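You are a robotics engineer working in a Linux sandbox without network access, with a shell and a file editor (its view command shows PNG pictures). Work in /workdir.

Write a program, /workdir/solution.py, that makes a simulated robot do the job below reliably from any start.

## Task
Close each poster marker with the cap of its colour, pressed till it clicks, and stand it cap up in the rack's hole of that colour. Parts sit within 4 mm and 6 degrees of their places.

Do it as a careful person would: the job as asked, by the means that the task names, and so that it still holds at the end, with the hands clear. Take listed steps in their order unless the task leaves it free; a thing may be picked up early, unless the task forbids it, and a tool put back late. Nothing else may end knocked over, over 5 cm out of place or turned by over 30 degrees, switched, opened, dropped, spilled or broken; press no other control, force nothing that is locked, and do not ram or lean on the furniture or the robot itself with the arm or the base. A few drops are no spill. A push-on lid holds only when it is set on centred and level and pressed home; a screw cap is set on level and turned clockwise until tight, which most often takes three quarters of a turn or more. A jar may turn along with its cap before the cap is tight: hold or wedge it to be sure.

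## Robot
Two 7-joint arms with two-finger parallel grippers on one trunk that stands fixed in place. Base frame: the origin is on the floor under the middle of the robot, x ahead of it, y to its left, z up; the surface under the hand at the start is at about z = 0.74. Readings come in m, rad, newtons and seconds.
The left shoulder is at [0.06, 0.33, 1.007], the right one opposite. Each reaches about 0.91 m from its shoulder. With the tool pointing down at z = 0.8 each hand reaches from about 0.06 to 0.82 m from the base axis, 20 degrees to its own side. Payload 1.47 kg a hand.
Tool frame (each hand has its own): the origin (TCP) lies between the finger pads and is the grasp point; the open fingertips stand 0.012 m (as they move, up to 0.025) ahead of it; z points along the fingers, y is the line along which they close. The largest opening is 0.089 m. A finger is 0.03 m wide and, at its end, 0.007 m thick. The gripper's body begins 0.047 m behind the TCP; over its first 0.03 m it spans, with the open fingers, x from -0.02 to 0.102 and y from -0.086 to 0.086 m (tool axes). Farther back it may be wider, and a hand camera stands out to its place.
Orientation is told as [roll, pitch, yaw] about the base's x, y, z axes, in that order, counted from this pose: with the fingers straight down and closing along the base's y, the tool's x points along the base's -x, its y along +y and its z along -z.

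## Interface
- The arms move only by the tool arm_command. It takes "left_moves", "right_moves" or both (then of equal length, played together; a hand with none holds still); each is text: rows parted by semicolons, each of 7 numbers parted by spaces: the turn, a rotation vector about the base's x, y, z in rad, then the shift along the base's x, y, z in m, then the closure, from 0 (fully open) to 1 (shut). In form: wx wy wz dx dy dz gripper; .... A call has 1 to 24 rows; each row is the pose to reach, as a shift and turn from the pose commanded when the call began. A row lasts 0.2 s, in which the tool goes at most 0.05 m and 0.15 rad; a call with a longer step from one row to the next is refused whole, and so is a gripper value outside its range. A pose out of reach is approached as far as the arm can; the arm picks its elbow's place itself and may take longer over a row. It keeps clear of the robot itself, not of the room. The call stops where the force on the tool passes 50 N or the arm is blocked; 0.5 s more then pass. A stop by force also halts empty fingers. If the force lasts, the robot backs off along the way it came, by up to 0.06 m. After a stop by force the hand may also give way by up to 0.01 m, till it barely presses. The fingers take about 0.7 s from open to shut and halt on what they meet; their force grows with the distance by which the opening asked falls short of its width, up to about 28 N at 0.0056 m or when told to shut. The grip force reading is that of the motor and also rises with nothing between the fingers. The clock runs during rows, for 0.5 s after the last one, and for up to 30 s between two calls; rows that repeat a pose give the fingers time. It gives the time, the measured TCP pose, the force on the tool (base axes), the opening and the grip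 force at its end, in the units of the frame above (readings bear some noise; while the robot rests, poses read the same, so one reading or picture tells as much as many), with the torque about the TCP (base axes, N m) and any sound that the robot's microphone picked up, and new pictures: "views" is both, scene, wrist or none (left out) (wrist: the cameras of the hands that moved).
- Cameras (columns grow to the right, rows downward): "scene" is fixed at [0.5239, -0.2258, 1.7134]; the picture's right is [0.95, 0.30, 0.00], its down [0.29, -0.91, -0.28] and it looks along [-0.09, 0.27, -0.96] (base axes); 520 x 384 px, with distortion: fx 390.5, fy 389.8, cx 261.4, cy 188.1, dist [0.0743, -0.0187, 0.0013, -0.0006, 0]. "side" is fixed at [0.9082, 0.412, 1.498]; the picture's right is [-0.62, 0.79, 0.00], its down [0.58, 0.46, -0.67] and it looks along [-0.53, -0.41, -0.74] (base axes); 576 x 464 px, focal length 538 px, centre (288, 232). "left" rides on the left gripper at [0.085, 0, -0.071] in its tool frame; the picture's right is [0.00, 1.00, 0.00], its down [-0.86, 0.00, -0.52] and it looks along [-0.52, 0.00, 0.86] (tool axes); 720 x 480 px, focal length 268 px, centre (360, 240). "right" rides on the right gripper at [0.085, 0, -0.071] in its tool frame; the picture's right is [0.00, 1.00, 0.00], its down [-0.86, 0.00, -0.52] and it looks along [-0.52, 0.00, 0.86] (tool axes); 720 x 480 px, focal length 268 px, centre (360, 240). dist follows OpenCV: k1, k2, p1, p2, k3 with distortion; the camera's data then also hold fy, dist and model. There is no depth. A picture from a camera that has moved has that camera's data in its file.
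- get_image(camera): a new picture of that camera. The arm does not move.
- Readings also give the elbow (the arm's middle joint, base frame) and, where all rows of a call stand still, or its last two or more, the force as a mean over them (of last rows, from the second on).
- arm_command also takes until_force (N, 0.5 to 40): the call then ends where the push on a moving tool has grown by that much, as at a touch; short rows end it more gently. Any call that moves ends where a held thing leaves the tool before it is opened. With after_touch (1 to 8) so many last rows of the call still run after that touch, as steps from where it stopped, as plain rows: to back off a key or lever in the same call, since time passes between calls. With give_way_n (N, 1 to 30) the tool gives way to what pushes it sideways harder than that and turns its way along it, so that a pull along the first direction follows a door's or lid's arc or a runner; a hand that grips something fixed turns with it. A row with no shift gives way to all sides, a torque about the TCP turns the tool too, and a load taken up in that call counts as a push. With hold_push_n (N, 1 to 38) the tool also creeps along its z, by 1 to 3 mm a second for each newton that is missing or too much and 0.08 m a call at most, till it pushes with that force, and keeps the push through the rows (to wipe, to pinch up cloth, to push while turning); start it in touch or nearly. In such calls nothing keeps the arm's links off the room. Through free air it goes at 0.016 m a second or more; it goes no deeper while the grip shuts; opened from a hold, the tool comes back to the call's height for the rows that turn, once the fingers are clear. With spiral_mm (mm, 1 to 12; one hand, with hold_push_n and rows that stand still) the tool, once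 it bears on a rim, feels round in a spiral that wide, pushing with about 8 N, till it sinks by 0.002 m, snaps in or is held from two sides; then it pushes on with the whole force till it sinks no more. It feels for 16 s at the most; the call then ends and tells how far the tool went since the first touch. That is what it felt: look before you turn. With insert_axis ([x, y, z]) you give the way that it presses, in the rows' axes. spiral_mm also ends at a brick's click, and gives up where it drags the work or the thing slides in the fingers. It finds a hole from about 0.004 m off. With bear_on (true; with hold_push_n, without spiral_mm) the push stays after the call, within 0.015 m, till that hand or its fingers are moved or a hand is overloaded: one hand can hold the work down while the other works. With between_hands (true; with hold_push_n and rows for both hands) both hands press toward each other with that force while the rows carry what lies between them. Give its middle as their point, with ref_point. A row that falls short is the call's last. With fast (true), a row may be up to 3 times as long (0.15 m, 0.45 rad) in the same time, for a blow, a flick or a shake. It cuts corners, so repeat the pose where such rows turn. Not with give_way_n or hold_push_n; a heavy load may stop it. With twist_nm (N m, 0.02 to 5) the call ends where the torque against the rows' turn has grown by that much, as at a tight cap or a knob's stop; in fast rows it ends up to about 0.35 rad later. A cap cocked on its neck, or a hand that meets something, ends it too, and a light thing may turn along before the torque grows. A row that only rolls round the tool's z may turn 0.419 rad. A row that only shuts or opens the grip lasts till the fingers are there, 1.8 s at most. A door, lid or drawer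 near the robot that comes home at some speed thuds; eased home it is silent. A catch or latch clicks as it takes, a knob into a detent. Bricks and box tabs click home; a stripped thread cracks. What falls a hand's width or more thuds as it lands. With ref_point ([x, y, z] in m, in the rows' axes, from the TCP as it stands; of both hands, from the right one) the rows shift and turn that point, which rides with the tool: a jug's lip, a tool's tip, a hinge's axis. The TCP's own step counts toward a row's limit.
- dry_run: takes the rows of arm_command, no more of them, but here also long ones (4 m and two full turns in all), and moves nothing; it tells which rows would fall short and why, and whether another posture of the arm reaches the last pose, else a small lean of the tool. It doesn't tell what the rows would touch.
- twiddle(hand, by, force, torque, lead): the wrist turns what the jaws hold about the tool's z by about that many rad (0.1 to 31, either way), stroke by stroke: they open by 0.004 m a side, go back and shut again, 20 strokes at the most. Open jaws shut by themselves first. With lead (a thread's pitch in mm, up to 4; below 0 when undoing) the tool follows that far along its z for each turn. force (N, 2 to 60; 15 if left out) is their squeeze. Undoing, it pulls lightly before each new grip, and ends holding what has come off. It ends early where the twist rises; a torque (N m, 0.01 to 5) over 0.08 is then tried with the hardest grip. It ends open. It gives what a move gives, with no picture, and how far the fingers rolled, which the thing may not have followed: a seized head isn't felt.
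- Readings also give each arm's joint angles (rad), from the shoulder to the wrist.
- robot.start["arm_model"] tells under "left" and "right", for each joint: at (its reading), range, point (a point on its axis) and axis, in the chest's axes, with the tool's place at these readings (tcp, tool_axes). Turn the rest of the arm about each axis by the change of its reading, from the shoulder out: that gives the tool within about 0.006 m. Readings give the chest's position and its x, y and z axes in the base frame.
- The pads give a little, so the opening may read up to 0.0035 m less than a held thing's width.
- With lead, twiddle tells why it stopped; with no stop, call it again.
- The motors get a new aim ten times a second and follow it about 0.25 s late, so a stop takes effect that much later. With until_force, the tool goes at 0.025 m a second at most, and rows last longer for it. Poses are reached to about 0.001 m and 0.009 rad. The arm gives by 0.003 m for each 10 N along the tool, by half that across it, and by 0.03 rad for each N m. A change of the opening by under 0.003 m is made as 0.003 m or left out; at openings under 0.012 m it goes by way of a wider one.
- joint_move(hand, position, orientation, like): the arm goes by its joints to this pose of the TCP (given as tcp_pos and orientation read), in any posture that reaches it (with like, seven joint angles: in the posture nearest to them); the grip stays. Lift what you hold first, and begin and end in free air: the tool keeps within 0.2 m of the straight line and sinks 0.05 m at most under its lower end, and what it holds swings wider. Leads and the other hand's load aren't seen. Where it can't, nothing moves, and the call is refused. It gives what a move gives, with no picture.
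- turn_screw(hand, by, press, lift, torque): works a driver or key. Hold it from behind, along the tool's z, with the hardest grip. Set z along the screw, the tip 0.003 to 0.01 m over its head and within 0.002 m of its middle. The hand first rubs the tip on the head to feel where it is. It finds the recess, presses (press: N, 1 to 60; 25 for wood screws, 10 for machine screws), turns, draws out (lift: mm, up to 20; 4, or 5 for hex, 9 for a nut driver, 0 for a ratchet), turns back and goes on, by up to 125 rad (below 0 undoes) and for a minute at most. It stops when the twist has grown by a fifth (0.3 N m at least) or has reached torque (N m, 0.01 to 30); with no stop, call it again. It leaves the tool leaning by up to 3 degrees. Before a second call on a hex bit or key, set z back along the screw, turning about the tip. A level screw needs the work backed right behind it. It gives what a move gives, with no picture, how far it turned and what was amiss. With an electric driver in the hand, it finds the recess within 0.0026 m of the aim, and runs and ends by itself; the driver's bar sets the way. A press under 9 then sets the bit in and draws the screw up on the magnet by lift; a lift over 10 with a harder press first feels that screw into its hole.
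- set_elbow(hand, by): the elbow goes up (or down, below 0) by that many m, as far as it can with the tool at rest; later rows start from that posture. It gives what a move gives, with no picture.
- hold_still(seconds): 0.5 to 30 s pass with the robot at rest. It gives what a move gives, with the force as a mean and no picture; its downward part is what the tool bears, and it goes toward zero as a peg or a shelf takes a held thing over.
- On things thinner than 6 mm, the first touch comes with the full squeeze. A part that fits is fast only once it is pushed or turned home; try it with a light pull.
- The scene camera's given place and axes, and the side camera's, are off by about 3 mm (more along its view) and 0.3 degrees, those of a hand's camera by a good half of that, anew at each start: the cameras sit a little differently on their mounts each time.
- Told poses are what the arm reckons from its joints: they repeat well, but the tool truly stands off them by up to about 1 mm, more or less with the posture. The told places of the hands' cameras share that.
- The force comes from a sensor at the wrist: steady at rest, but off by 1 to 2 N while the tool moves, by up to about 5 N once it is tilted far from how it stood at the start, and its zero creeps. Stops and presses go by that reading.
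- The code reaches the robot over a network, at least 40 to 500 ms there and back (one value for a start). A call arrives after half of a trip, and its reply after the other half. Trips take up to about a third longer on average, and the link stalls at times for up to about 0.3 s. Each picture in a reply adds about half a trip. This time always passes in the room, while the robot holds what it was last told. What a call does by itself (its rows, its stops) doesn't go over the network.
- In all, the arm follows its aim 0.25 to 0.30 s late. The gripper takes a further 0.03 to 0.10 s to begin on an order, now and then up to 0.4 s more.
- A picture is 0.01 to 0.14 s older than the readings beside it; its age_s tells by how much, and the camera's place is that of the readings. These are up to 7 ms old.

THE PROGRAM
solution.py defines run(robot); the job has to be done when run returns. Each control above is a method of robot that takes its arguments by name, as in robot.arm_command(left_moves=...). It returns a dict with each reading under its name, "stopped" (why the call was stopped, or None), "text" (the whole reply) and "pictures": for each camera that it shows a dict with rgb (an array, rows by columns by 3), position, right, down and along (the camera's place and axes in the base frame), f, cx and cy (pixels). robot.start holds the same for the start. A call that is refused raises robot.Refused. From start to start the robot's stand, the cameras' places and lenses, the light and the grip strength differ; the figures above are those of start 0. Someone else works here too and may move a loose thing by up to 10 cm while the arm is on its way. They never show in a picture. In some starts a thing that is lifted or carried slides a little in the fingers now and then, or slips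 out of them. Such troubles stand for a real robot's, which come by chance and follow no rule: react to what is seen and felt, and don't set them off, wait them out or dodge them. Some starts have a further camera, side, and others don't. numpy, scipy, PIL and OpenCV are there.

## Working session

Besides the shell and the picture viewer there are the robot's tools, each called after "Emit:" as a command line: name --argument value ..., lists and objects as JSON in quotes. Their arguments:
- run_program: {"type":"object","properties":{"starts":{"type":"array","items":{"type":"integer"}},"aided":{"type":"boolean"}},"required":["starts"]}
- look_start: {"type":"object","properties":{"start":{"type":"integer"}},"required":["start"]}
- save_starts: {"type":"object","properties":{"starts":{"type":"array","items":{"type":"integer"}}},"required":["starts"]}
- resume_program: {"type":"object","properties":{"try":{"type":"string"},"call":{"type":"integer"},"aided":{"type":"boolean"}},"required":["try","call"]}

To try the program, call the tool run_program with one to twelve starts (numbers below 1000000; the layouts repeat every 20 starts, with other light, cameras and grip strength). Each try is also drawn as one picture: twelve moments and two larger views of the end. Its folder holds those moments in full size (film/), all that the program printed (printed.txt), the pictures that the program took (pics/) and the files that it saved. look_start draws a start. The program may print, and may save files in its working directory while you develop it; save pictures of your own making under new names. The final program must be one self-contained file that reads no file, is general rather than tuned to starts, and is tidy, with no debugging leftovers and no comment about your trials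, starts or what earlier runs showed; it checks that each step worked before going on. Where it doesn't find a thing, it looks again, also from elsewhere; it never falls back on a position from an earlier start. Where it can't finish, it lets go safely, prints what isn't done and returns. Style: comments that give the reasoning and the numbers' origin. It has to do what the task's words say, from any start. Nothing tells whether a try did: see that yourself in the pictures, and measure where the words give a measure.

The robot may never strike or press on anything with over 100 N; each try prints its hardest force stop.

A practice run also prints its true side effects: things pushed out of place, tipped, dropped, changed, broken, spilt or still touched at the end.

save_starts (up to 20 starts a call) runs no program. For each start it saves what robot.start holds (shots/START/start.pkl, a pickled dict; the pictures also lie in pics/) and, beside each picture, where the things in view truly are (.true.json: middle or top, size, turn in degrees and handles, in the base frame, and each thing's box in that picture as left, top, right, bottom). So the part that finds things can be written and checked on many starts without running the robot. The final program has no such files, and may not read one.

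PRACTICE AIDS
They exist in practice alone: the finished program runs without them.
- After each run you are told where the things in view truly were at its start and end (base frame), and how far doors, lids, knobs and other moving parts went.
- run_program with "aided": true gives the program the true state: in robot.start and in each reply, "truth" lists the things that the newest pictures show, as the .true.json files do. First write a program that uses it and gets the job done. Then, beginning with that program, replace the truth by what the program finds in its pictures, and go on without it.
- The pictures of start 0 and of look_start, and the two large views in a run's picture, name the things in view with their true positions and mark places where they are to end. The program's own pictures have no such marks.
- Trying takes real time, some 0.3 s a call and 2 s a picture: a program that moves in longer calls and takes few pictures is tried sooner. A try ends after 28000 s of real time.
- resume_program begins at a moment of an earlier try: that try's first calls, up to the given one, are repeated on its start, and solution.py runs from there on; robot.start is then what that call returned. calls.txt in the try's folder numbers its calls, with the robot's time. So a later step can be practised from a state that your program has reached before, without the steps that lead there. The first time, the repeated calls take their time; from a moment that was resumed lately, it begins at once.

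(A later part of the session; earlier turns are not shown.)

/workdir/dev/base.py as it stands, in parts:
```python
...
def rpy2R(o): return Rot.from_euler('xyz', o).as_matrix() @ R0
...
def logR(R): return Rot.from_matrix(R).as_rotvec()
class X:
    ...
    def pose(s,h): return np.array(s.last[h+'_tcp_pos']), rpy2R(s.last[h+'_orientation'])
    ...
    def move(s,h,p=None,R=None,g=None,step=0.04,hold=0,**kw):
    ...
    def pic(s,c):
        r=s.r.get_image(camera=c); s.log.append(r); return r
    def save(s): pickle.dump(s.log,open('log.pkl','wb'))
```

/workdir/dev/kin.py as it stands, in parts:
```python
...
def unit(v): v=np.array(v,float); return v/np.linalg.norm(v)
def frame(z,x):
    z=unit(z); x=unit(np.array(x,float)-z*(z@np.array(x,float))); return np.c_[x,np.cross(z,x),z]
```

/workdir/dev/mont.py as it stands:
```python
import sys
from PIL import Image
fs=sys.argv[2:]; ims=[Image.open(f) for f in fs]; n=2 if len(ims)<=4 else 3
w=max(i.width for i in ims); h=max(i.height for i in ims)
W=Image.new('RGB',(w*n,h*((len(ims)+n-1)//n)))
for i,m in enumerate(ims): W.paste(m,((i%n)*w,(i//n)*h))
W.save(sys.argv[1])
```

View /workdir/a.png

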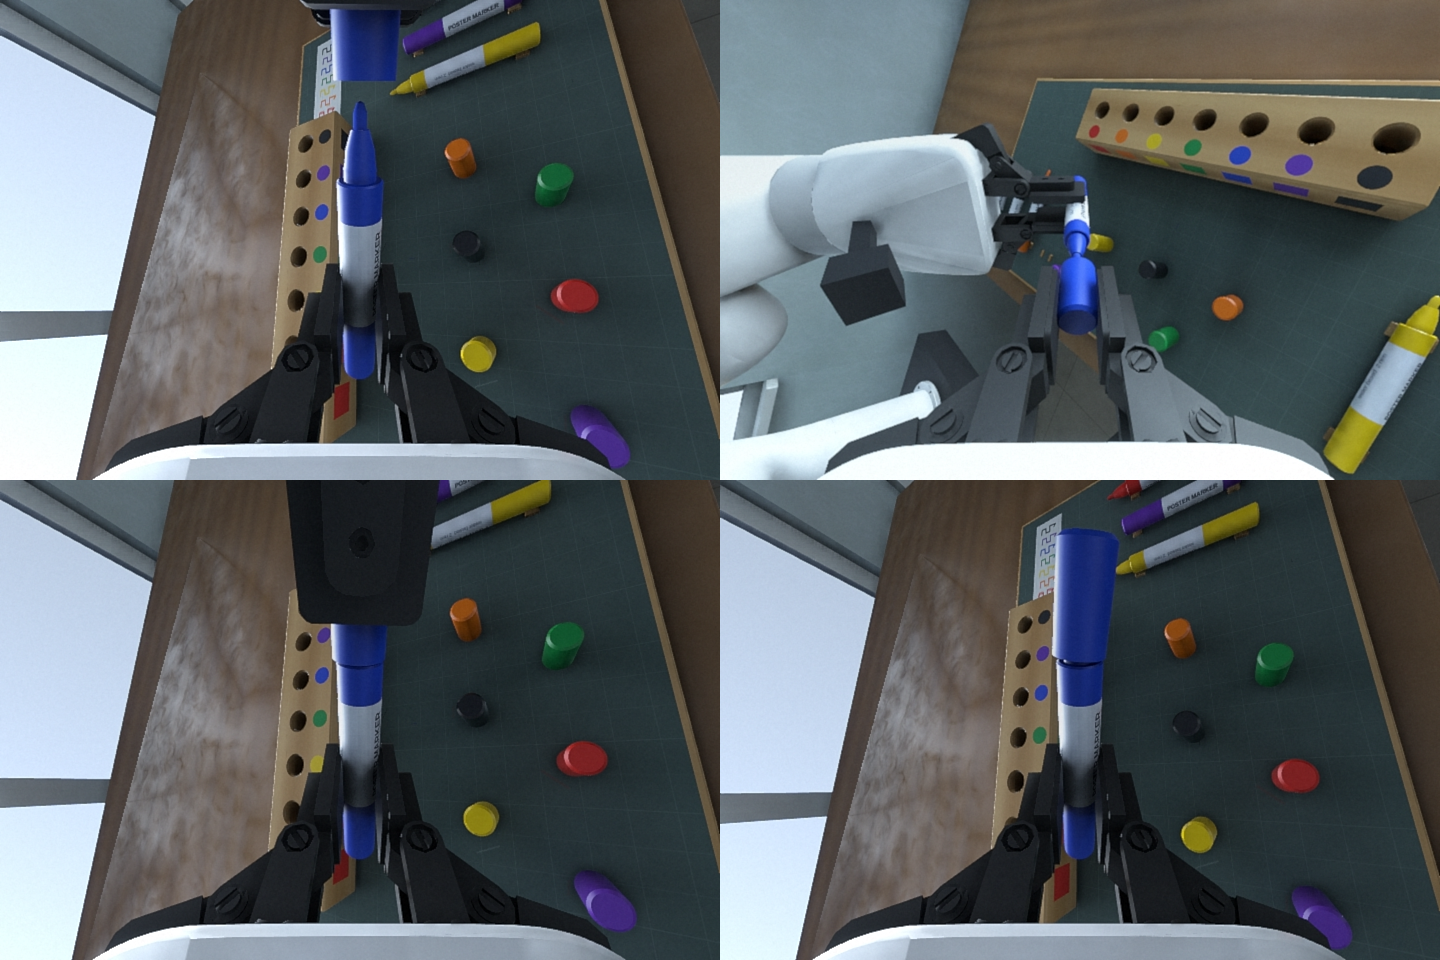

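View /workdir/runs/003_start0/film.png

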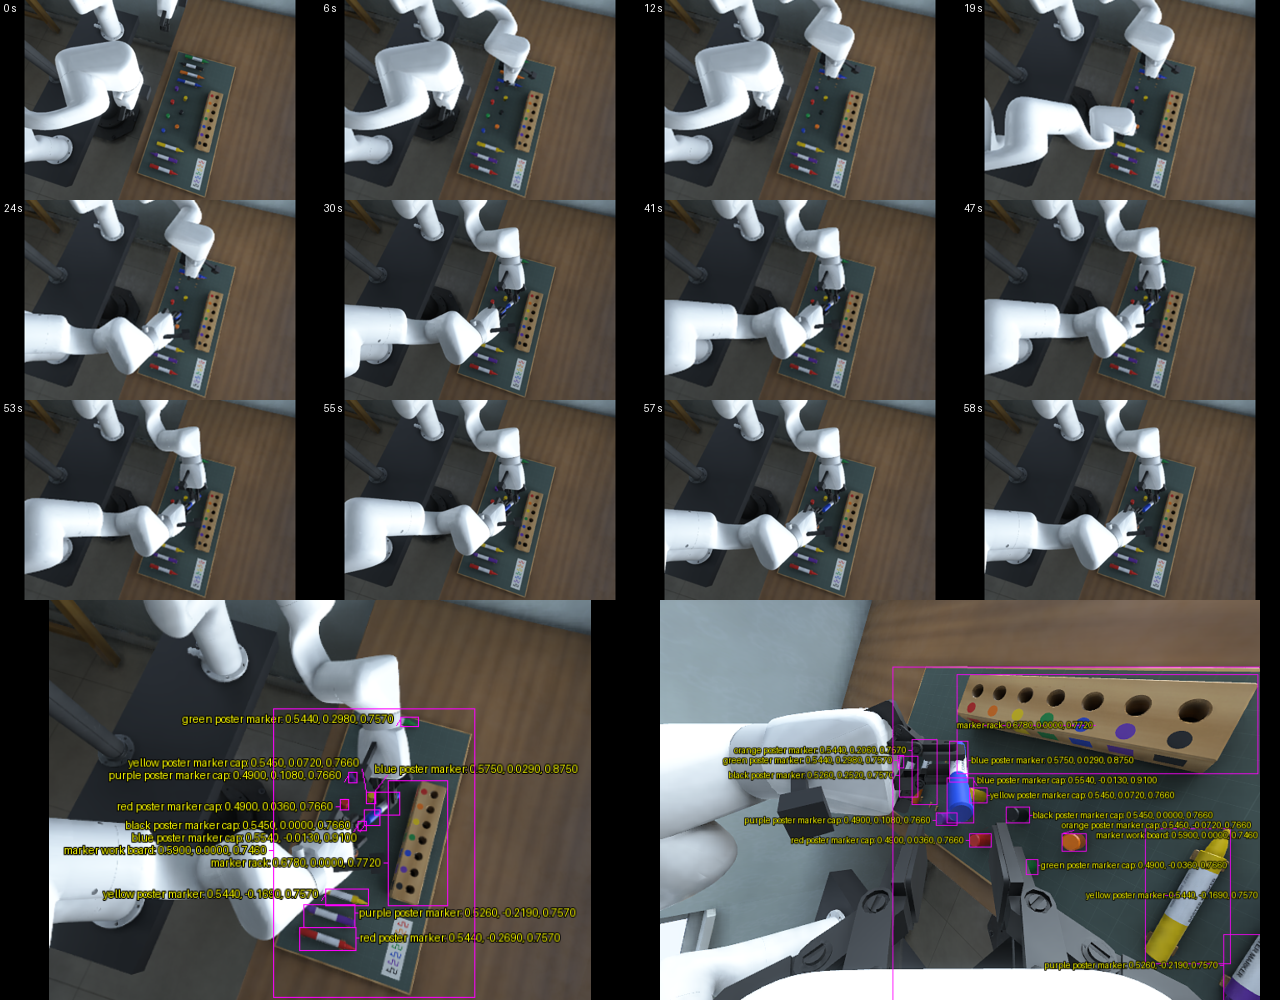

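```bash
cd /workdir; cat > dev/e3.py <<'EOF'
def T(r,n):
    for t in r.get('truth',[]):
        if t['name']==n: return t
def sh(x,*ns):
    r=x.last
    for n in ns:
        t=T(r,n); print('   ',n,None if t is None else (t['centre'],t['yaw'],t['tilt']))
    for l in r['text'].split('\n'):
        if not any(k in l for k in ('tcp_pos','orientation','ft_force','moment','opening','grip_force','joint','elbow','chest','time:','mean force')): print('    >',l[:300])
def run(robot):
    x=X(robot); m='blue poster marker'; c=m+' cap'; x.g={'left':1,'right':1}
    pC,RC=x.pose('right'); pM,RM=x.pose('left'); a=-RC[:,2]
    def rep(tag):
        L=x.last
        print(tag,L['time'],'Fr',RC.T@np.array(L['right_ft_force']),'Fl',RM.T@np.array(L['left_ft_force']),'dC',RC.T@(x.pose('right')[0]-pC)*1e3,'dM',RC.T@(x.pose('left')[0]-pM)*1e3,L['left_opening'],L['right_opening']); sh(x)
    for f in (10,15,20,25,30,35,38):
        x.last=robot.arm_command(right_moves='; '.join(['0 0 0 0 0 0 1']*10),hold_push_n=f); rep(f)
        if 'click' in x.last['text']: print([k for k in x.last]); break
    x.last=robot.hold_still(seconds=1); rep('still')
    x.cmd={h:x.pose(h) for h in x.g}
    x.move('right',x.pose('right')[0]+a*0.01,until_force=6); rep('pull')
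    x.pic('left')
    x.move('right',g=0.6); rep('open')
    x.move('right',x.pose('right')[0]+a*0.05,views='both'); x.pic('left'); sh(x,m,c)
    x.save()
EOF
cat dev/base.py dev/kin.py dev/e3.py > solution.py
```

```text
(no output)
```

Emit:
resume_program --try "runs/003_start0" --call 23 --aided true

```text
start 0: the program ran to its end; ended at 69 s after 13 calls; force stops 0; side effects: poster blue is still touched; picture: runs/004_start0/film.png
truly, at the start (base frame, m): red poster marker middle [0.544, -0.269, 0.757], turned 90.0 degrees; orange poster marker middle [0.544, 0.206, 0.757], turned 90.0 degrees; yellow poster marker middle [0.544, -0.169, 0.757], turned 90.0 degrees; green poster marker middle [0.544, 0.298, 0.757], turned 90.0 degrees; blue poster marker middle [0.544, 0.16, 0.757], turned 90.0 degrees; purple poster marker middle [0.526, -0.219, 0.757], turned 90.0 degrees; black poster marker middle [0.526, 0.252, 0.757], turned 90.0 degrees; red poster marker cap middle [0.49, 0.036, 0.766], turned 90.0 degrees; orange poster marker cap middle [0.545, -0.072, 0.766], turned 90.0 degrees; yellow poster marker cap middle [0.545, 0.072, 0.766], turned 90.0 degrees; green poster marker cap middle [0.49, -0.036, 0.766], turned 90.0 degrees; blue poster marker cap middle [0.49, -0.108, 0.766], turned 90.0 degrees; purple poster marker cap middle [0.49, 0.108, 0.766], turned 90.0 degrees; black poster marker cap middle [0.545, 0.0, 0.766], turned 90.0 degrees; marker work board middle [0.59, 0.0, 0.746], turned -90.0 degrees; marker rack middle [0.678, 0.0, 0.772], turned -90.0 degrees
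truly, at the end (base frame, m): red poster marker middle [0.544, -0.269, 0.757], turned 90.0 degrees; orange poster marker middle [0.544, 0.206, 0.757], turned 90.0 degrees; yellow poster marker middle [0.544, -0.169, 0.757], turned 90.0 degrees; green poster marker middle [0.544, 0.298, 0.757], turned 90.0 degrees; blue poster marker middle [0.575, 0.029, 0.874], turned -5.0 degrees; purple poster marker middle [0.526, -0.219, 0.757], turned 90.0 degrees; black poster marker middle [0.526, 0.252, 0.757], turned 90.0 degrees; red poster marker cap middle [0.49, 0.036, 0.766], turned 90.0 degrees; orange poster marker cap middle [0.545, -0.072, 0.766], turned 90.0 degrees; yellow poster marker cap middle [0.545, 0.072, 0.766], turned 90.0 degrees; green poster marker cap middle [0.49, -0.036, 0.766], turned 90.0 degrees; blue poster marker cap middle [0.556, -0.012, 0.908], turned -2.0 degrees; purple poster marker cap middle [0.49, 0.108, 0.766], turned 90.0 degrees; black poster marker cap middle [0.545, 0.0, 0.766], turned 90.0 degrees; marker work board middle [0.59, 0.0, 0.746], turned -90.0 degrees; marker rack middle [0.678, 0.0, 0.772], turned -90.0 degrees
10 43.9 Fr [-0.925  -1.1354 -9.0673] Fl [-9.4402 -0.5182  1.2588] dC [1.0549 0.0608 9.2636] dM [ 0.2328 -1.1945  7.7246] 0.0155 0.0181
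15 46.8 Fr [ -1.6084  -1.9281 -14.5339] Fl [-15.0694  -1.4207   2.2374] dC [ 1.7949 -0.414  14.7332] dM [ 0.617  -2.223  12.6403] 0.016 0.0181
20 49.7 Fr [ -2.4393  -3.1044 -19.2516] Fl [-19.5429  -2.3951   3.6152] dC [ 2.8558 -0.4343 19.5242] dM [ 1.0266 -3.2125 16.8869] 0.016 0.0181
25 52.6 Fr [ -3.0602  -4.1839 -23.7314] Fl [-24.4072  -3.1124   4.392 ] dC [ 3.7829 -1.0665 24.9768] dM [ 1.0755 -3.974  20.9387] 0.016 0.0181
    > heard: snap
30 55.5 Fr [ -2.6181  -5.1472 -25.833 ] Fl [-26.3146  -2.4275   5.0269] dC [ 4.4652 -1.3258 36.0456] dM [ 0.4278 -3.8182 22.3727] 0.016 0.0181
35 58.3 Fr [ -1.8327  -5.2603 -28.4995] Fl [-29.122   -1.9932   5.2913] dC [ 5.8659 -1.3256 56.7204] dM [ 0.0553 -4.1384 24.1779] 0.016 0.0181
38 61.2 Fr [ -1.9368  -5.8409 -31.9145] Fl [-32.613   -1.8662   6.1018] dC [ 6.5783 -1.9687 75.1947] dM [-0.3187 -4.456  27.1189] 0.016 0.0181
still 63.1 Fr [ -2.024   -5.7347 -32.0909] Fl [-32.7093  -1.903    6.1987] dC [ 6.5289 -2.0493 75.3973] dM [-0.4547 -4.5721 27.2862] 0.016 0.0181
pull 64.4 Fr [ -0.5062  -3.9125 -24.037 ] Fl [-24.6034  -0.2485   4.1472] dC [ 5.8019 -1.3097 68.2102] dM [-0.9131 -3.1726 20.4766] 0.016 0.0181
open 66.2 Fr [  0.2292  -1.7017 -17.0062] Fl [-17.4681   0.3488   1.6591] dC [ 4.0115  1.0152 71.117 ] dM [-0.9342 -2.5871 14.8315] 0.0155 0.0357
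    blue poster marker ([0.575, 0.029, 0.874], -5.0, 53)
    blue poster marker cap ([0.556, -0.012, 0.908], -2.0, 53)
```

```bash
cd /workdir; ls runs runs/004_start0/pics/*.png; P=runs/004_start0/pics; python3 dev/mont.py a.png $(ls $P/*_left.png | tail -3) $(ls $P/*_right.png | tail -1)
```

```text
runs/004_start0/pics/045_left.png
runs/004_start0/pics/047_right.png
runs/004_start0/pics/047_scene.png
runs/004_start0/pics/048_left.png

runs:
002_start0
003_start0
004_start0
```

View /workdir/a.png

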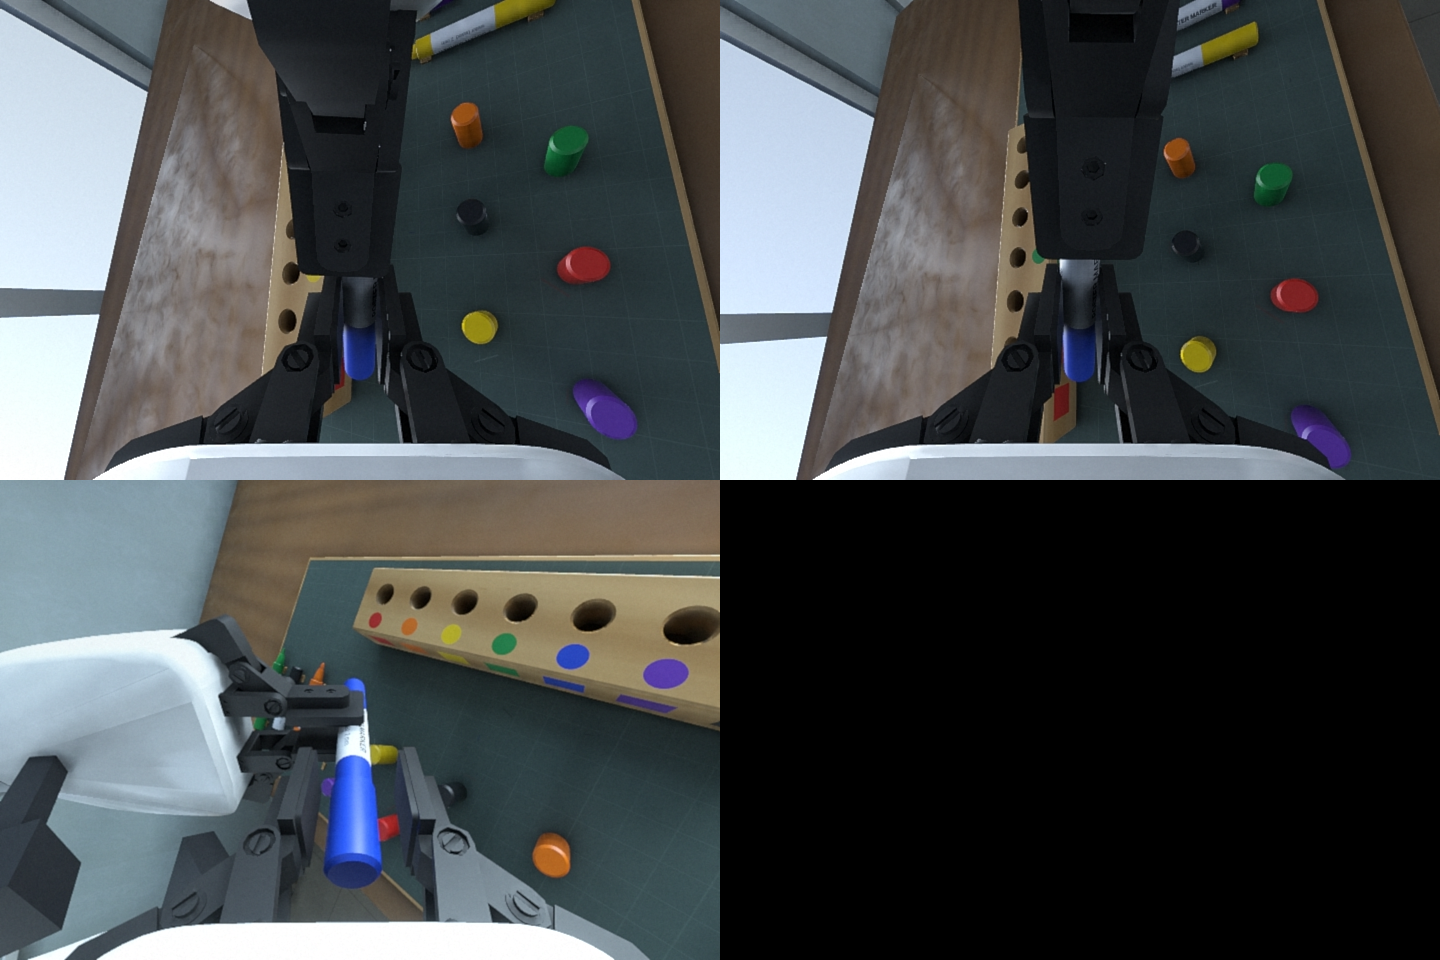

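```bash
cd /workdir; cat > dev/e4.py <<'EOF'
def T(r,n):
    for t in r.get('truth',[]):
        if t['name']==n: return t
def txt(rows): return '; '.join(' '.join('%.5f'%v for v in r) for r in rows)
def run(robot):
    x=X(robot); m='blue poster marker'; c=m+' cap'; x.g={'left':1,'right':1}
    pC,RC=x.pose('right'); pM,RM=x.pose('left'); a=-RC[:,2]
    def rep(tag):
        L=x.last; p,R=x.pose('left'); q,S=x.pose('right')
        h=[l for l in L['text'].split('\n') if 'heard' in l]
        print(tag,'Fr',(RM.T@np.array(L['right_ft_force'])).round(1),'dC',(RM.T@(q-pC)*1e3).round(1),(RM.T@logR(S@RC.T)*57.3).round(1),'dM',(RM.T@(p-pM)*1e3).round(1),(RM.T@logR(R@RM.T)*57.3).round(1),L['left_opening'],L['right_opening'],h,L.get('heard'),L['stopped'])
    def press(n,gC,dF=4):
        for k in range(n):
            p,R=x.pose('left'); q,S=x.pose('right')
            wM=logR(RM@R.T)-RM[:,1]*0.005*dF*SG; dM=pM-p+a*0.00087*dF
            wC=logR(RC@S.T); e=pC-q; dC=e-a*(e@a)-a*0.0004*dF
            rl=[np.r_[wM*f,dM*f,1] for f in (.5,1,1)]; rr=[np.r_[wC*f,dC*f,gC] for f in (.5,1,1)]
            x.last=robot.arm_command(left_moves=txt(rl),right_moves=txt(rr)); rep(k)
            if x.last['stopped'] or (x.pose('right')[0]-pC)@a<-0.012: break
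    SG=-1
    x.move('right',pC-a*0.0015)
    press(12,1)
    print([k for k in x.last if 'left' not in k and 'right' not in k])
    for k in range(3):
        p,R=x.pose('left'); F=np.array(x.last['left_ft_force'])@a
        x.last=robot.arm_command(left_moves=txt([np.r_[logR(RM@R.T)+RM[:,1]*0.005*F*SG*-1,pM-p+a*0.00087*F,1]]),right_moves=txt([np.r_[0,0,0,-a*0.0003*F,1]])); rep('relax')
    x.cmd={h:x.pose(h) for h in x.g}
    x.move('right',g=0.6); x.move('right',pC+a*0.03,RC); x.move('right',g=1,hold=3); x.pic('left')
    x.move('right',pC+a*0.005,until_force=2); pC=x.pose('right')[0]; rep('touch')
    press(13,1); x.pic('left')
    x.save()
EOF
cat dev/base.py dev/kin.py dev/e4.py > solution.py
```

```text
(no output)
```

Emit:
resume_program --try "runs/003_start0" --call 23

```text
start 0: the program crashed; ended at 60 s after 14 calls; force stops 0; side effects: poster blue is still touched; poster blue/cap is still touched; picture: runs/005_start0/film.png
truly, at the start (base frame, m): red poster marker middle [0.544, -0.269, 0.757], turned 90.0 degrees; orange poster marker middle [0.544, 0.206, 0.757], turned 90.0 degrees; yellow poster marker middle [0.544, -0.169, 0.757], turned 90.0 degrees; green poster marker middle [0.544, 0.298, 0.757], turned 90.0 degrees; blue poster marker middle [0.544, 0.16, 0.757], turned 90.0 degrees; purple poster marker middle [0.526, -0.219, 0.757], turned 90.0 degrees; black poster marker middle [0.526, 0.252, 0.757], turned 90.0 degrees; red poster marker cap middle [0.49, 0.036, 0.766], turned 90.0 degrees; orange poster marker cap middle [0.545, -0.072, 0.766], turned 90.0 degrees; yellow poster marker cap middle [0.545, 0.072, 0.766], turned 90.0 degrees; green poster marker cap middle [0.49, -0.036, 0.766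], turned 90.0 degrees; blue poster marker cap middle [0.49, -0.108, 0.766], turned 90.0 degrees; purple poster marker cap middle [0.49, 0.108, 0.766], turned 90.0 degrees; black poster marker cap middle [0.545, 0.0, 0.766], turned 90.0 degrees; marker work board middle [0.59, 0.0, 0.746], turned -90.0 degrees; marker rack middle [0.678, 0.0, 0.772], turned -90.0 degrees
truly, at the end (base frame, m): red poster marker middle [0.544, -0.269, 0.757], turned 90.0 degrees; orange poster marker middle [0.544, 0.206, 0.757], turned 90.0 degrees; yellow poster marker middle [0.544, -0.169, 0.757], turned 90.0 degrees; green poster marker middle [0.544, 0.298, 0.757], turned 90.0 degrees; blue poster marker middle [0.573, 0.024, 0.878], turned -4.0 degrees; purple poster marker middle [0.526, -0.219, 0.757], turned 90.0 degrees; black poster marker middle [0.526, 0.252, 0.757], turned 90.0 degrees; red poster marker cap middle [0.49, 0.036, 0.766], turned 90.0 degrees; orange poster marker cap middle [0.545, -0.072, 0.766], turned 90.0 degrees; yellow poster marker cap middle [0.545, 0.072, 0.766], turned 90.0 degrees; green poster marker cap middle [0.49, -0.036, 0.766], turned 90.0 degrees; blue poster marker cap middle [0.553, -0.016, 0.913], turned -1.0 degrees; purple poster marker cap middle [0.49, 0.108, 0.766], turned 90.0 degrees; black poster marker cap middle [0.545, 0.0, 0.766], turned 90.0 degrees; marker work board middle [0.59, 0.0, 0.746], turned -90.0 degrees; marker rack middle [0.678, 0.0, 0.772], turned -90.0 degrees
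0 Fr [ 5.1  0.2 -0.4] dC [-1.4 -0.8 -0.1] [ 0.  -0.1 -0. ] dM [ 0.  -0.3  0.2] [0.  0.6 0.1] 0.0155 0.0181 [] None None
1 Fr [ 8.7  1.  -2. ] dC [-1.4 -0.8 -0.8] [-0.  -0.2 -0. ] dM [ 0.   0.2 -0.4] [ 0.   0.8 -0.3] 0.0155 0.0181 [] None None
2 Fr [12.7  1.4 -3. ] dC [-1.3 -0.5 -0.7] [-0.  -0.2  0.1] dM [ 0.4  0.5 -0.7] [-0.1  0.6 -0.3] 0.016 0.0181 [] None None
3 Fr [16.1  0.8 -4. ] dC [-1.3 -0.9 -0.1] [-0.3  0.1  0.4] dM [ 0.4 -0.1  0. ] [-0.1  0.6 -0.3] 0.016 0.0181 [] None None
4 Fr [19.4  2.1 -5. ] dC [-1.7 -0.7 -0.1] [ 0.3 -0.1  0.3] dM [ 0.  -0.1  0.1] [ 0.4  0.8 -0.1] 0.016 0.0181 [] None None
5 Fr [22.9  2.1 -6.2] dC [-2.2 -0.8 -0.9] [ 0.2 -0.  -0.1] dM [ 0.3  0.1 -0.8] [ 0.3  0.6 -0.1] 0.016 0.0181 ['heard: snap'] snap None
6 Fr [23.6  1.4 -6.3] dC [-2.9 -1.   0.2] [ 0.2 -0.1  0.1] dM [3.3 0.2 0.1] [-0.5  1.  -0.3] 0.016 0.0181 [] None None
7 Fr [24.5  1.6 -6.3] dC [-4.1 -0.5  0.1] [-0.2 -0.2 -0.1] dM [ 1.8  0.4 -0.3] [0.1 1.1 0.2] 0.016 0.0181 [] None None
8 Fr [24.6 -0.  -5.4] dC [-5.4 -0.   0.5] [-0.3  0.4  0.3] dM [4.6 0.7 0.6] [-0.2  1.4  0. ] 0.016 0.0181 [] None None
9 Fr [25.  -0.  -5.8] dC [-7.1 -1.1 -0.1] [-0.   0.1  0. ] dM [ 2.9 -0.  -0.3] [0.1 1.1 0. ] 0.016 0.0181 [] None None
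10 Fr [25.5 -0.5 -6.1] dC [-7.3 -0.3  0.1] [ 0.3 -0.1  0.2] dM [ 2.2  0.6 -0.2] [0.1 0.9 0.2] 0.016 0.0181 [] None None
11 Fr [24.  -1.4 -5.1] dC [-9.9 -0.1  0.6] [-0.2  0.3 -0.2] dM [5.6 0.4 0.6] [-0.3  1.7 -0. ] 0.0155 0.0181 [] None None
['stopped', 'text', 'time', 'chest position', 'chest axes', 'pictures']
Traceback (most recent call last):
  File "solution.py", line 93, in run
    x.last=robot.arm_command(left_moves=txt([np.r_[logR(RM@R.T)+RM[:,1]*0.005*F*SG*-1,pM-p+a*0.00087*F,1]]),right_moves=txt([np.r_[0,0,0,-a*0.0003*F,1]])); rep('relax')
           ~~~~~~~~~~~~~~~~~^^^^^^^^^^^^^^^^^^^^^^^^^^^^^^^^^^^^^^^^^^^^^^^^^^^^^^^^^^^^^^^^^^^^^^^^^^^^^^^^^^^^^^^^^^^^^^^^^^^^^^^^^^^^^^^^^^^^^^^^^^^^^^
Refused: row 1 steps farther than a row can; nothing moved
```

```bash
cd /workdir; python3 - <<'EOF'
s=open('dev/e4.py').read()
i=s.index("    for k in range(3):"); j=s.index("    x.cmd={h")
s=s[:i]+"""    for k in range(3):
        p,R=x.pose('left'); F=0.6*np.array(x.last['left_ft_force'])@a
        v=np.r_[logR(RM@R.T)+RM[:,1]*0.005*F*SG*-1*-1,pM-p+a*0.00087*F,1]; v[:3]=logR(RM@R.T)+RM[:,1]*0.005*F
        x.last=robot.arm_command(left_moves=txt([np.r_[v[:6]/2,1],v]),right_moves=txt([np.r_[0,0,0,-a*0.0003*F,1]]*2)); rep('relax')
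"""+s[j:]
s=s.replace("press(12,1)","press(6,1)").replace("SG=-1","SG=-1; SG=-SG*-1")
open('dev/e4.py','w').write(s)
EOF
grep -n "wM=" dev/e4.py; sed -i 's/v\[:3\]=logR(RM@R.T)+RM\[:,1\]\*0.005\*F/v[:3]=logR(RM@R.T)+RM[:,1]*0.005*F/' dev/e4.py
cat dev/base.py dev/kin.py dev/e4.py > solution.py
```

```text
15:            wM=logR(RM@R.T)-RM[:,1]*0.005*dF*SG; dM=pM-p+a*0.00087*dF
```

Emit:
resume_program --try "runs/003_start0" --call 23

```text
start 0: the program ran to its end; ended at 82 s after 29 calls; force stops 0; side effects: poster blue is still touched; poster blue/cap is still touched; picture: runs/006_start0/film.png
truly, at the start (base frame, m): red poster marker middle [0.544, -0.269, 0.757], turned 90.0 degrees; orange poster marker middle [0.544, 0.206, 0.757], turned 90.0 degrees; yellow poster marker middle [0.544, -0.169, 0.757], turned 90.0 degrees; green poster marker middle [0.544, 0.298, 0.757], turned 90.0 degrees; blue poster marker middle [0.544, 0.16, 0.757], turned 90.0 degrees; purple poster marker middle [0.526, -0.219, 0.757], turned 90.0 degrees; black poster marker middle [0.526, 0.252, 0.757], turned 90.0 degrees; red poster marker cap middle [0.49, 0.036, 0.766], turned 90.0 degrees; orange poster marker cap middle [0.545, -0.072, 0.766], turned 90.0 degrees; yellow poster marker cap middle [0.545, 0.072, 0.766], turned 90.0 degrees; green poster marker cap middle [0.49, -0.036, 0.766], turned 90.0 degrees; blue poster marker cap middle [0.49, -0.108, 0.766], turned 90.0 degrees; purple poster marker cap middle [0.49, 0.108, 0.766], turned 90.0 degrees; black poster marker cap middle [0.545, 0.0, 0.766], turned 90.0 degrees; marker work board middle [0.59, 0.0, 0.746], turned -90.0 degrees; marker rack middle [0.678, 0.0,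 0.772], turned -90.0 degrees
truly, at the end (base frame, m): red poster marker middle [0.544, -0.269, 0.757], turned 90.0 degrees; orange poster marker middle [0.544, 0.206, 0.757], turned 90.0 degrees; yellow poster marker middle [0.544, -0.169, 0.757], turned 90.0 degrees; green poster marker middle [0.544, 0.298, 0.757], turned 90.0 degrees; blue poster marker middle [0.578, 0.034, 0.871], turned 1.0 degrees; purple poster marker middle [0.526, -0.219, 0.757], turned 90.0 degrees; black poster marker middle [0.526, 0.252, 0.757], turned 90.0 degrees; red poster marker cap middle [0.49, 0.036, 0.766], turned 90.0 degrees; orange poster marker cap middle [0.545, -0.072, 0.766], turned 90.0 degrees; yellow poster marker cap middle [0.545, 0.072, 0.766], turned 90.0 degrees; green poster marker cap middle [0.49, -0.036, 0.766], turned 90.0 degrees; blue poster marker cap middle [0.559, -0.007, 0.906], turned 4.0 degrees; purple poster marker cap middle [0.49, 0.108, 0.766], turned 90.0 degrees; black poster marker cap middle [0.545, 0.0, 0.766], turned 90.0 degrees; marker work board middle [0.59, 0.0, 0.746], turned -90.0 degrees; marker rack middle [0.678, 0.0, 0.772], turned -90.0 degrees
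0.1 -0.8] [ 0.3  0.6 -0.1] 0.016 0.0181 ['heard: snap'] snap None
['stopped', 'text', 'time', 'chest position', 'chest axes', 'heard', 'pictures']
relax Fr [ 8.7 -1.4  0.5] dC [-2.5  0.3  3. ] [-0.1 -0.1  0.1] dM [0.9 0.5 1.1] [-0.5 -1.3  0.5] 0.016 0.0181 [] None None
relax Fr [ 3.3 -2.8  0.9] dC [-2.9  1.1  2.9] [-0.1  0.1 -0.1] dM [0.3 0.7 1.2] [-0.3 -1.2  0.7] 0.016 0.0181 [] None None
relax Fr [ 1.6 -4.   0.9] dC [-3.9  1.3  2.1] [-0.   0.2 -0.2] dM [-0.3  0.8  0.5] [-0.3 -1.   0.6] 0.016 0.0181 [] None None
STOP stopped in row 1 (right hand): the force on the tool changed by as much as was asked; the commanded pose now lies on the row's line, as far along as the tool got
touch Fr [ 1.  -0.4  0.5] dC [0. 0. 0.] [-0.1  0.5 -0.5] dM [-0.7 -1.1 -0. ] [ 0.2 -1.3 -0.3] 0.0155 0.0 [] None stopped in row 1 (right hand): the force on the tool changed by as much as was asked; the commanded pose now lies on the row's line, as far along as the tool got
0 Fr [ 6.1  1.4 -2.3] dC [-0.1  0.2 -1.4] [-0.  -0.5 -0.2] dM [-1.3 -0.8 -0.1] [ 0.1  0.2 -0.5] 0.016 0.0 [] None None
1 Fr [11.   3.4 -4.8] dC [-0.1 -0.4 -1.1] [ 0.1 -0.3 -0.1] dM [-1.2 -0.7 -0.4] [ 0.2  0.1 -0.6] 0.016 0.0 [] None None
2 Fr [15.6  4.5 -5.1] dC [ 0.7 -0.4  0.7] [ 0.2 -0.3  0. ] dM [-0.5 -0.4 -1.2] [ 0.2  0.6 -0.2] 0.016 0.0 [] None None
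3 Fr [19.7  5.4 -4.4] dC [ 0.4 -0.6  1.1] [-0.3  0.4  0.1] dM [-0.8 -0.7 -1.2] [-0.   0.9 -0.2] 0.016 0.0 [] None None
4 Fr [22.9  5.4 -4. ] dC [1.1 0.2 0.9] [-0.1  0.1  0.3] dM [ 0.3 -0.7 -1.4] [ 0.2  1.  -0. ] 0.016 0.0 [] None None
5 Fr [26.9  5.8 -2.9] dC [ 0.6 -0.9  1.3] [-0.2 -0.  -0.3] dM [-0.  -0.5 -1.2] [ 0.4  0.9 -0.6] 0.016 0.0 [] None None
6 Fr [30.2  6.6 -2. ] dC [ 0.8 -0.2  1.2] [ 0.  -0.   0.4] dM [ 0.2 -0.4 -1.7] [-0.   1.1 -0.2] 0.016 0.0 [] None None
7 Fr [33.6  7.1 -1.2] dC [ 0.7 -0.8  1.8] [0.  0.6 0. ] dM [ 0.1 -0.9 -1.1] [ 0.   0.9 -0.3] 0.016 0.0 [] None None
8 Fr [36.2  7.1  0.6] dC [ 1.2 -0.7  2.1] [-0.2 -0.1  0.1] dM [ 0.4 -1.  -0.9] [ 0.   0.9 -0.1] 0.016 0.0 [] None None
9 Fr [35.4  7.1  0.1] dC [-1.1  0.2 -0.3] [-0.1 -0.1 -0. ] dM [ 4.  -0.1  0.2] [-0.1  1.1 -0.1] 0.016 0.0 [] None None
10 Fr [36.7  7.8 -0.5] dC [-2.4  0.5 -0.6] [-0.1 -0.1  0.1] dM [ 3.2 -0.3  0.4] [0.1 1.2 0.4] 0.016 0.0 [] None None
11 Fr [35.5  8.  -0.2] dC [-4.5  0.6 -0.4] [-0.1 -0.1 -0.1] dM [4.3 0.7 0.3] [ 0.1  1.2 -0.1] 0.0164 0.0 [] None None
12 Fr [35.3  8.4 -1.3] dC [-6.5 -0.  -0.7] [ 0.2  0.4 -0.2] dM [ 4.  -0.5  0.3] [ 0.1  1.1 -0. ] 0.016 0.0 [] None None
```

```bash
cd /workdir; cat > dev/e5.py <<'EOF'
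import json
TR={}
def txt(rows): return '; '.join(' '.join('%.5f'%v for v in r) for r in rows)
def run(robot):
    x=X(robot); m='blue poster marker'; c=m+' cap'; F=open('notes.txt','w')
    def P(*a): print(*a,file=F,flush=True)
    held={}
    def upd(tag=''):
        for t in x.last.get('truth',[]):
            n=t['name']; p=np.array(t['centre'])
            if n in TR and n not in held.values() and np.abs(p-TR[n]['centre']).max()>0.0015: P('MOVED',x.last['time'],tag,n,TR[n]['centre'],t['centre'],t['yaw'],t['tilt'])
            TR[n]=t
        for h,n in held.items():
            p,R=x.pose(h); P(' ',x.last['time'],tag,h,(R.T@(np.array(TR[n]['centre'])-p)*1e3).round(1),TR[n]['yaw'],TR[n]['tilt'],x.last[h+'_opening'],x.last[h+'_grip_force'],x.last.get('heard'),x.last['stopped'])
    def mv(tag,*a,**k): x.move(*a,**k); upd(tag)
    upd()
    C=lambda n: np.array(TR[n]['centre'])
    Rm=frame([0,0,-1],[1,0,0])
    mv('a','left',C(m)+[-0.014,0,0.15],rpy2R([0,0,1.6]),g=0.55); mv('b','left',C(m)+[-0.014,0,0.09],Rm,views='wrist')
    mv('c','left',C(m)+[-0.014,0,0.05]); mv('d','left',C(m)+[-0.014,0,0.035])
    mv('e','left',C(m)+[-0.014,0,0.0180],step=0.01); held['left']=m
    mv('f','left',g=1); mv('g','left',x.cmd['left'][0]+[0,0,0.11])
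    Rc=frame([0,0,-1],[0,1,0])
    mv('h','right',C(c)+[0,0,0.12],Rc,g=0.5,views='wrist');mv('i','right',C(c)+[0,0,0.07]);mv('i','right',C(c)+[0,0,0.05])
    mv('j','right',C(c)+[0,0,0.0145]); held['right']=c; mv('k','right',g=1)
    mv('l','right',x.cmd['right'][0]+[0,0,0.11])
    lean=np.radians(30); dn=np.array([np.sin(lean),0,-np.cos(lean)])
    zM=unit(dn+[0,-1,0]); zC=unit(dn+[0,1,0]); a=-zC
    RM=frame(zM,a); RC=frame(zC,np.cross(zM,a)*np.sign(np.cross(zM,a)[0]))
    sho=np.array([0.60,C('marker work board')[1],0.90])
    pM=sho-a*0.055-zM*0.018; pC=sho+a*0.0315
    mv('m','right',pC+a*0.07,RC); mv('n','left',pM,RM,views='wrist')
    for k in range(3):
        mv('w','right',pC+a*0.12); mv('w','left',pM+[0,0.08,0.02]); mv('w','left',pM); mv('w','right',pC+a*0.07)
    mv('o','right',pC+a*0.028,views='wrist'); x.pic('left')
    if min(x.last['left_opening'],x.last['right_opening'])<0.012: x.save(); return
    mv('p','right',pC-a*0.002,until_force=3)
    pC=x.pose('right')[0]; f0=np.array(x.last['right_ft_force'])
    for k in range(16):
        dF=2.5; p,R=x.pose('left'); q,S=x.pose('right'); f=np.array(x.last['right_ft_force']); f=f-a*(f@a)
        wM=logR(RM@R.T)+RM[:,1]*0.0025*dF; dM=a*(a@(pM-p))+a*0.00087*dF
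        wC=logR(RC@S.T); dC=f*0.0005-a*0.0004*dF
        x.last=robot.arm_command(left_moves=txt([np.r_[wM*f,dM*f,1] for f in (1,1)]),right_moves=txt([np.r_[wC*f,dC*f,1] for f in (1,1)]))
        gap=(x.pose('right')[0]-pC-x.pose('left')[0]+pM)@a
        P('PRESS',(RM.T@np.array(x.last['right_ft_force'])).round(1),round(gap*1e3,1),(RM.T@logR(x.pose('left')[1]@RM.T)*57.3).round(1),x.last.get('heard'))
        if gap<-0.008: break
    upd('end'); x.pic('left'); x.save()
EOF
cat dev/base.py dev/kin.py dev/e5.py > solution.py
```

```text
(no output)
```

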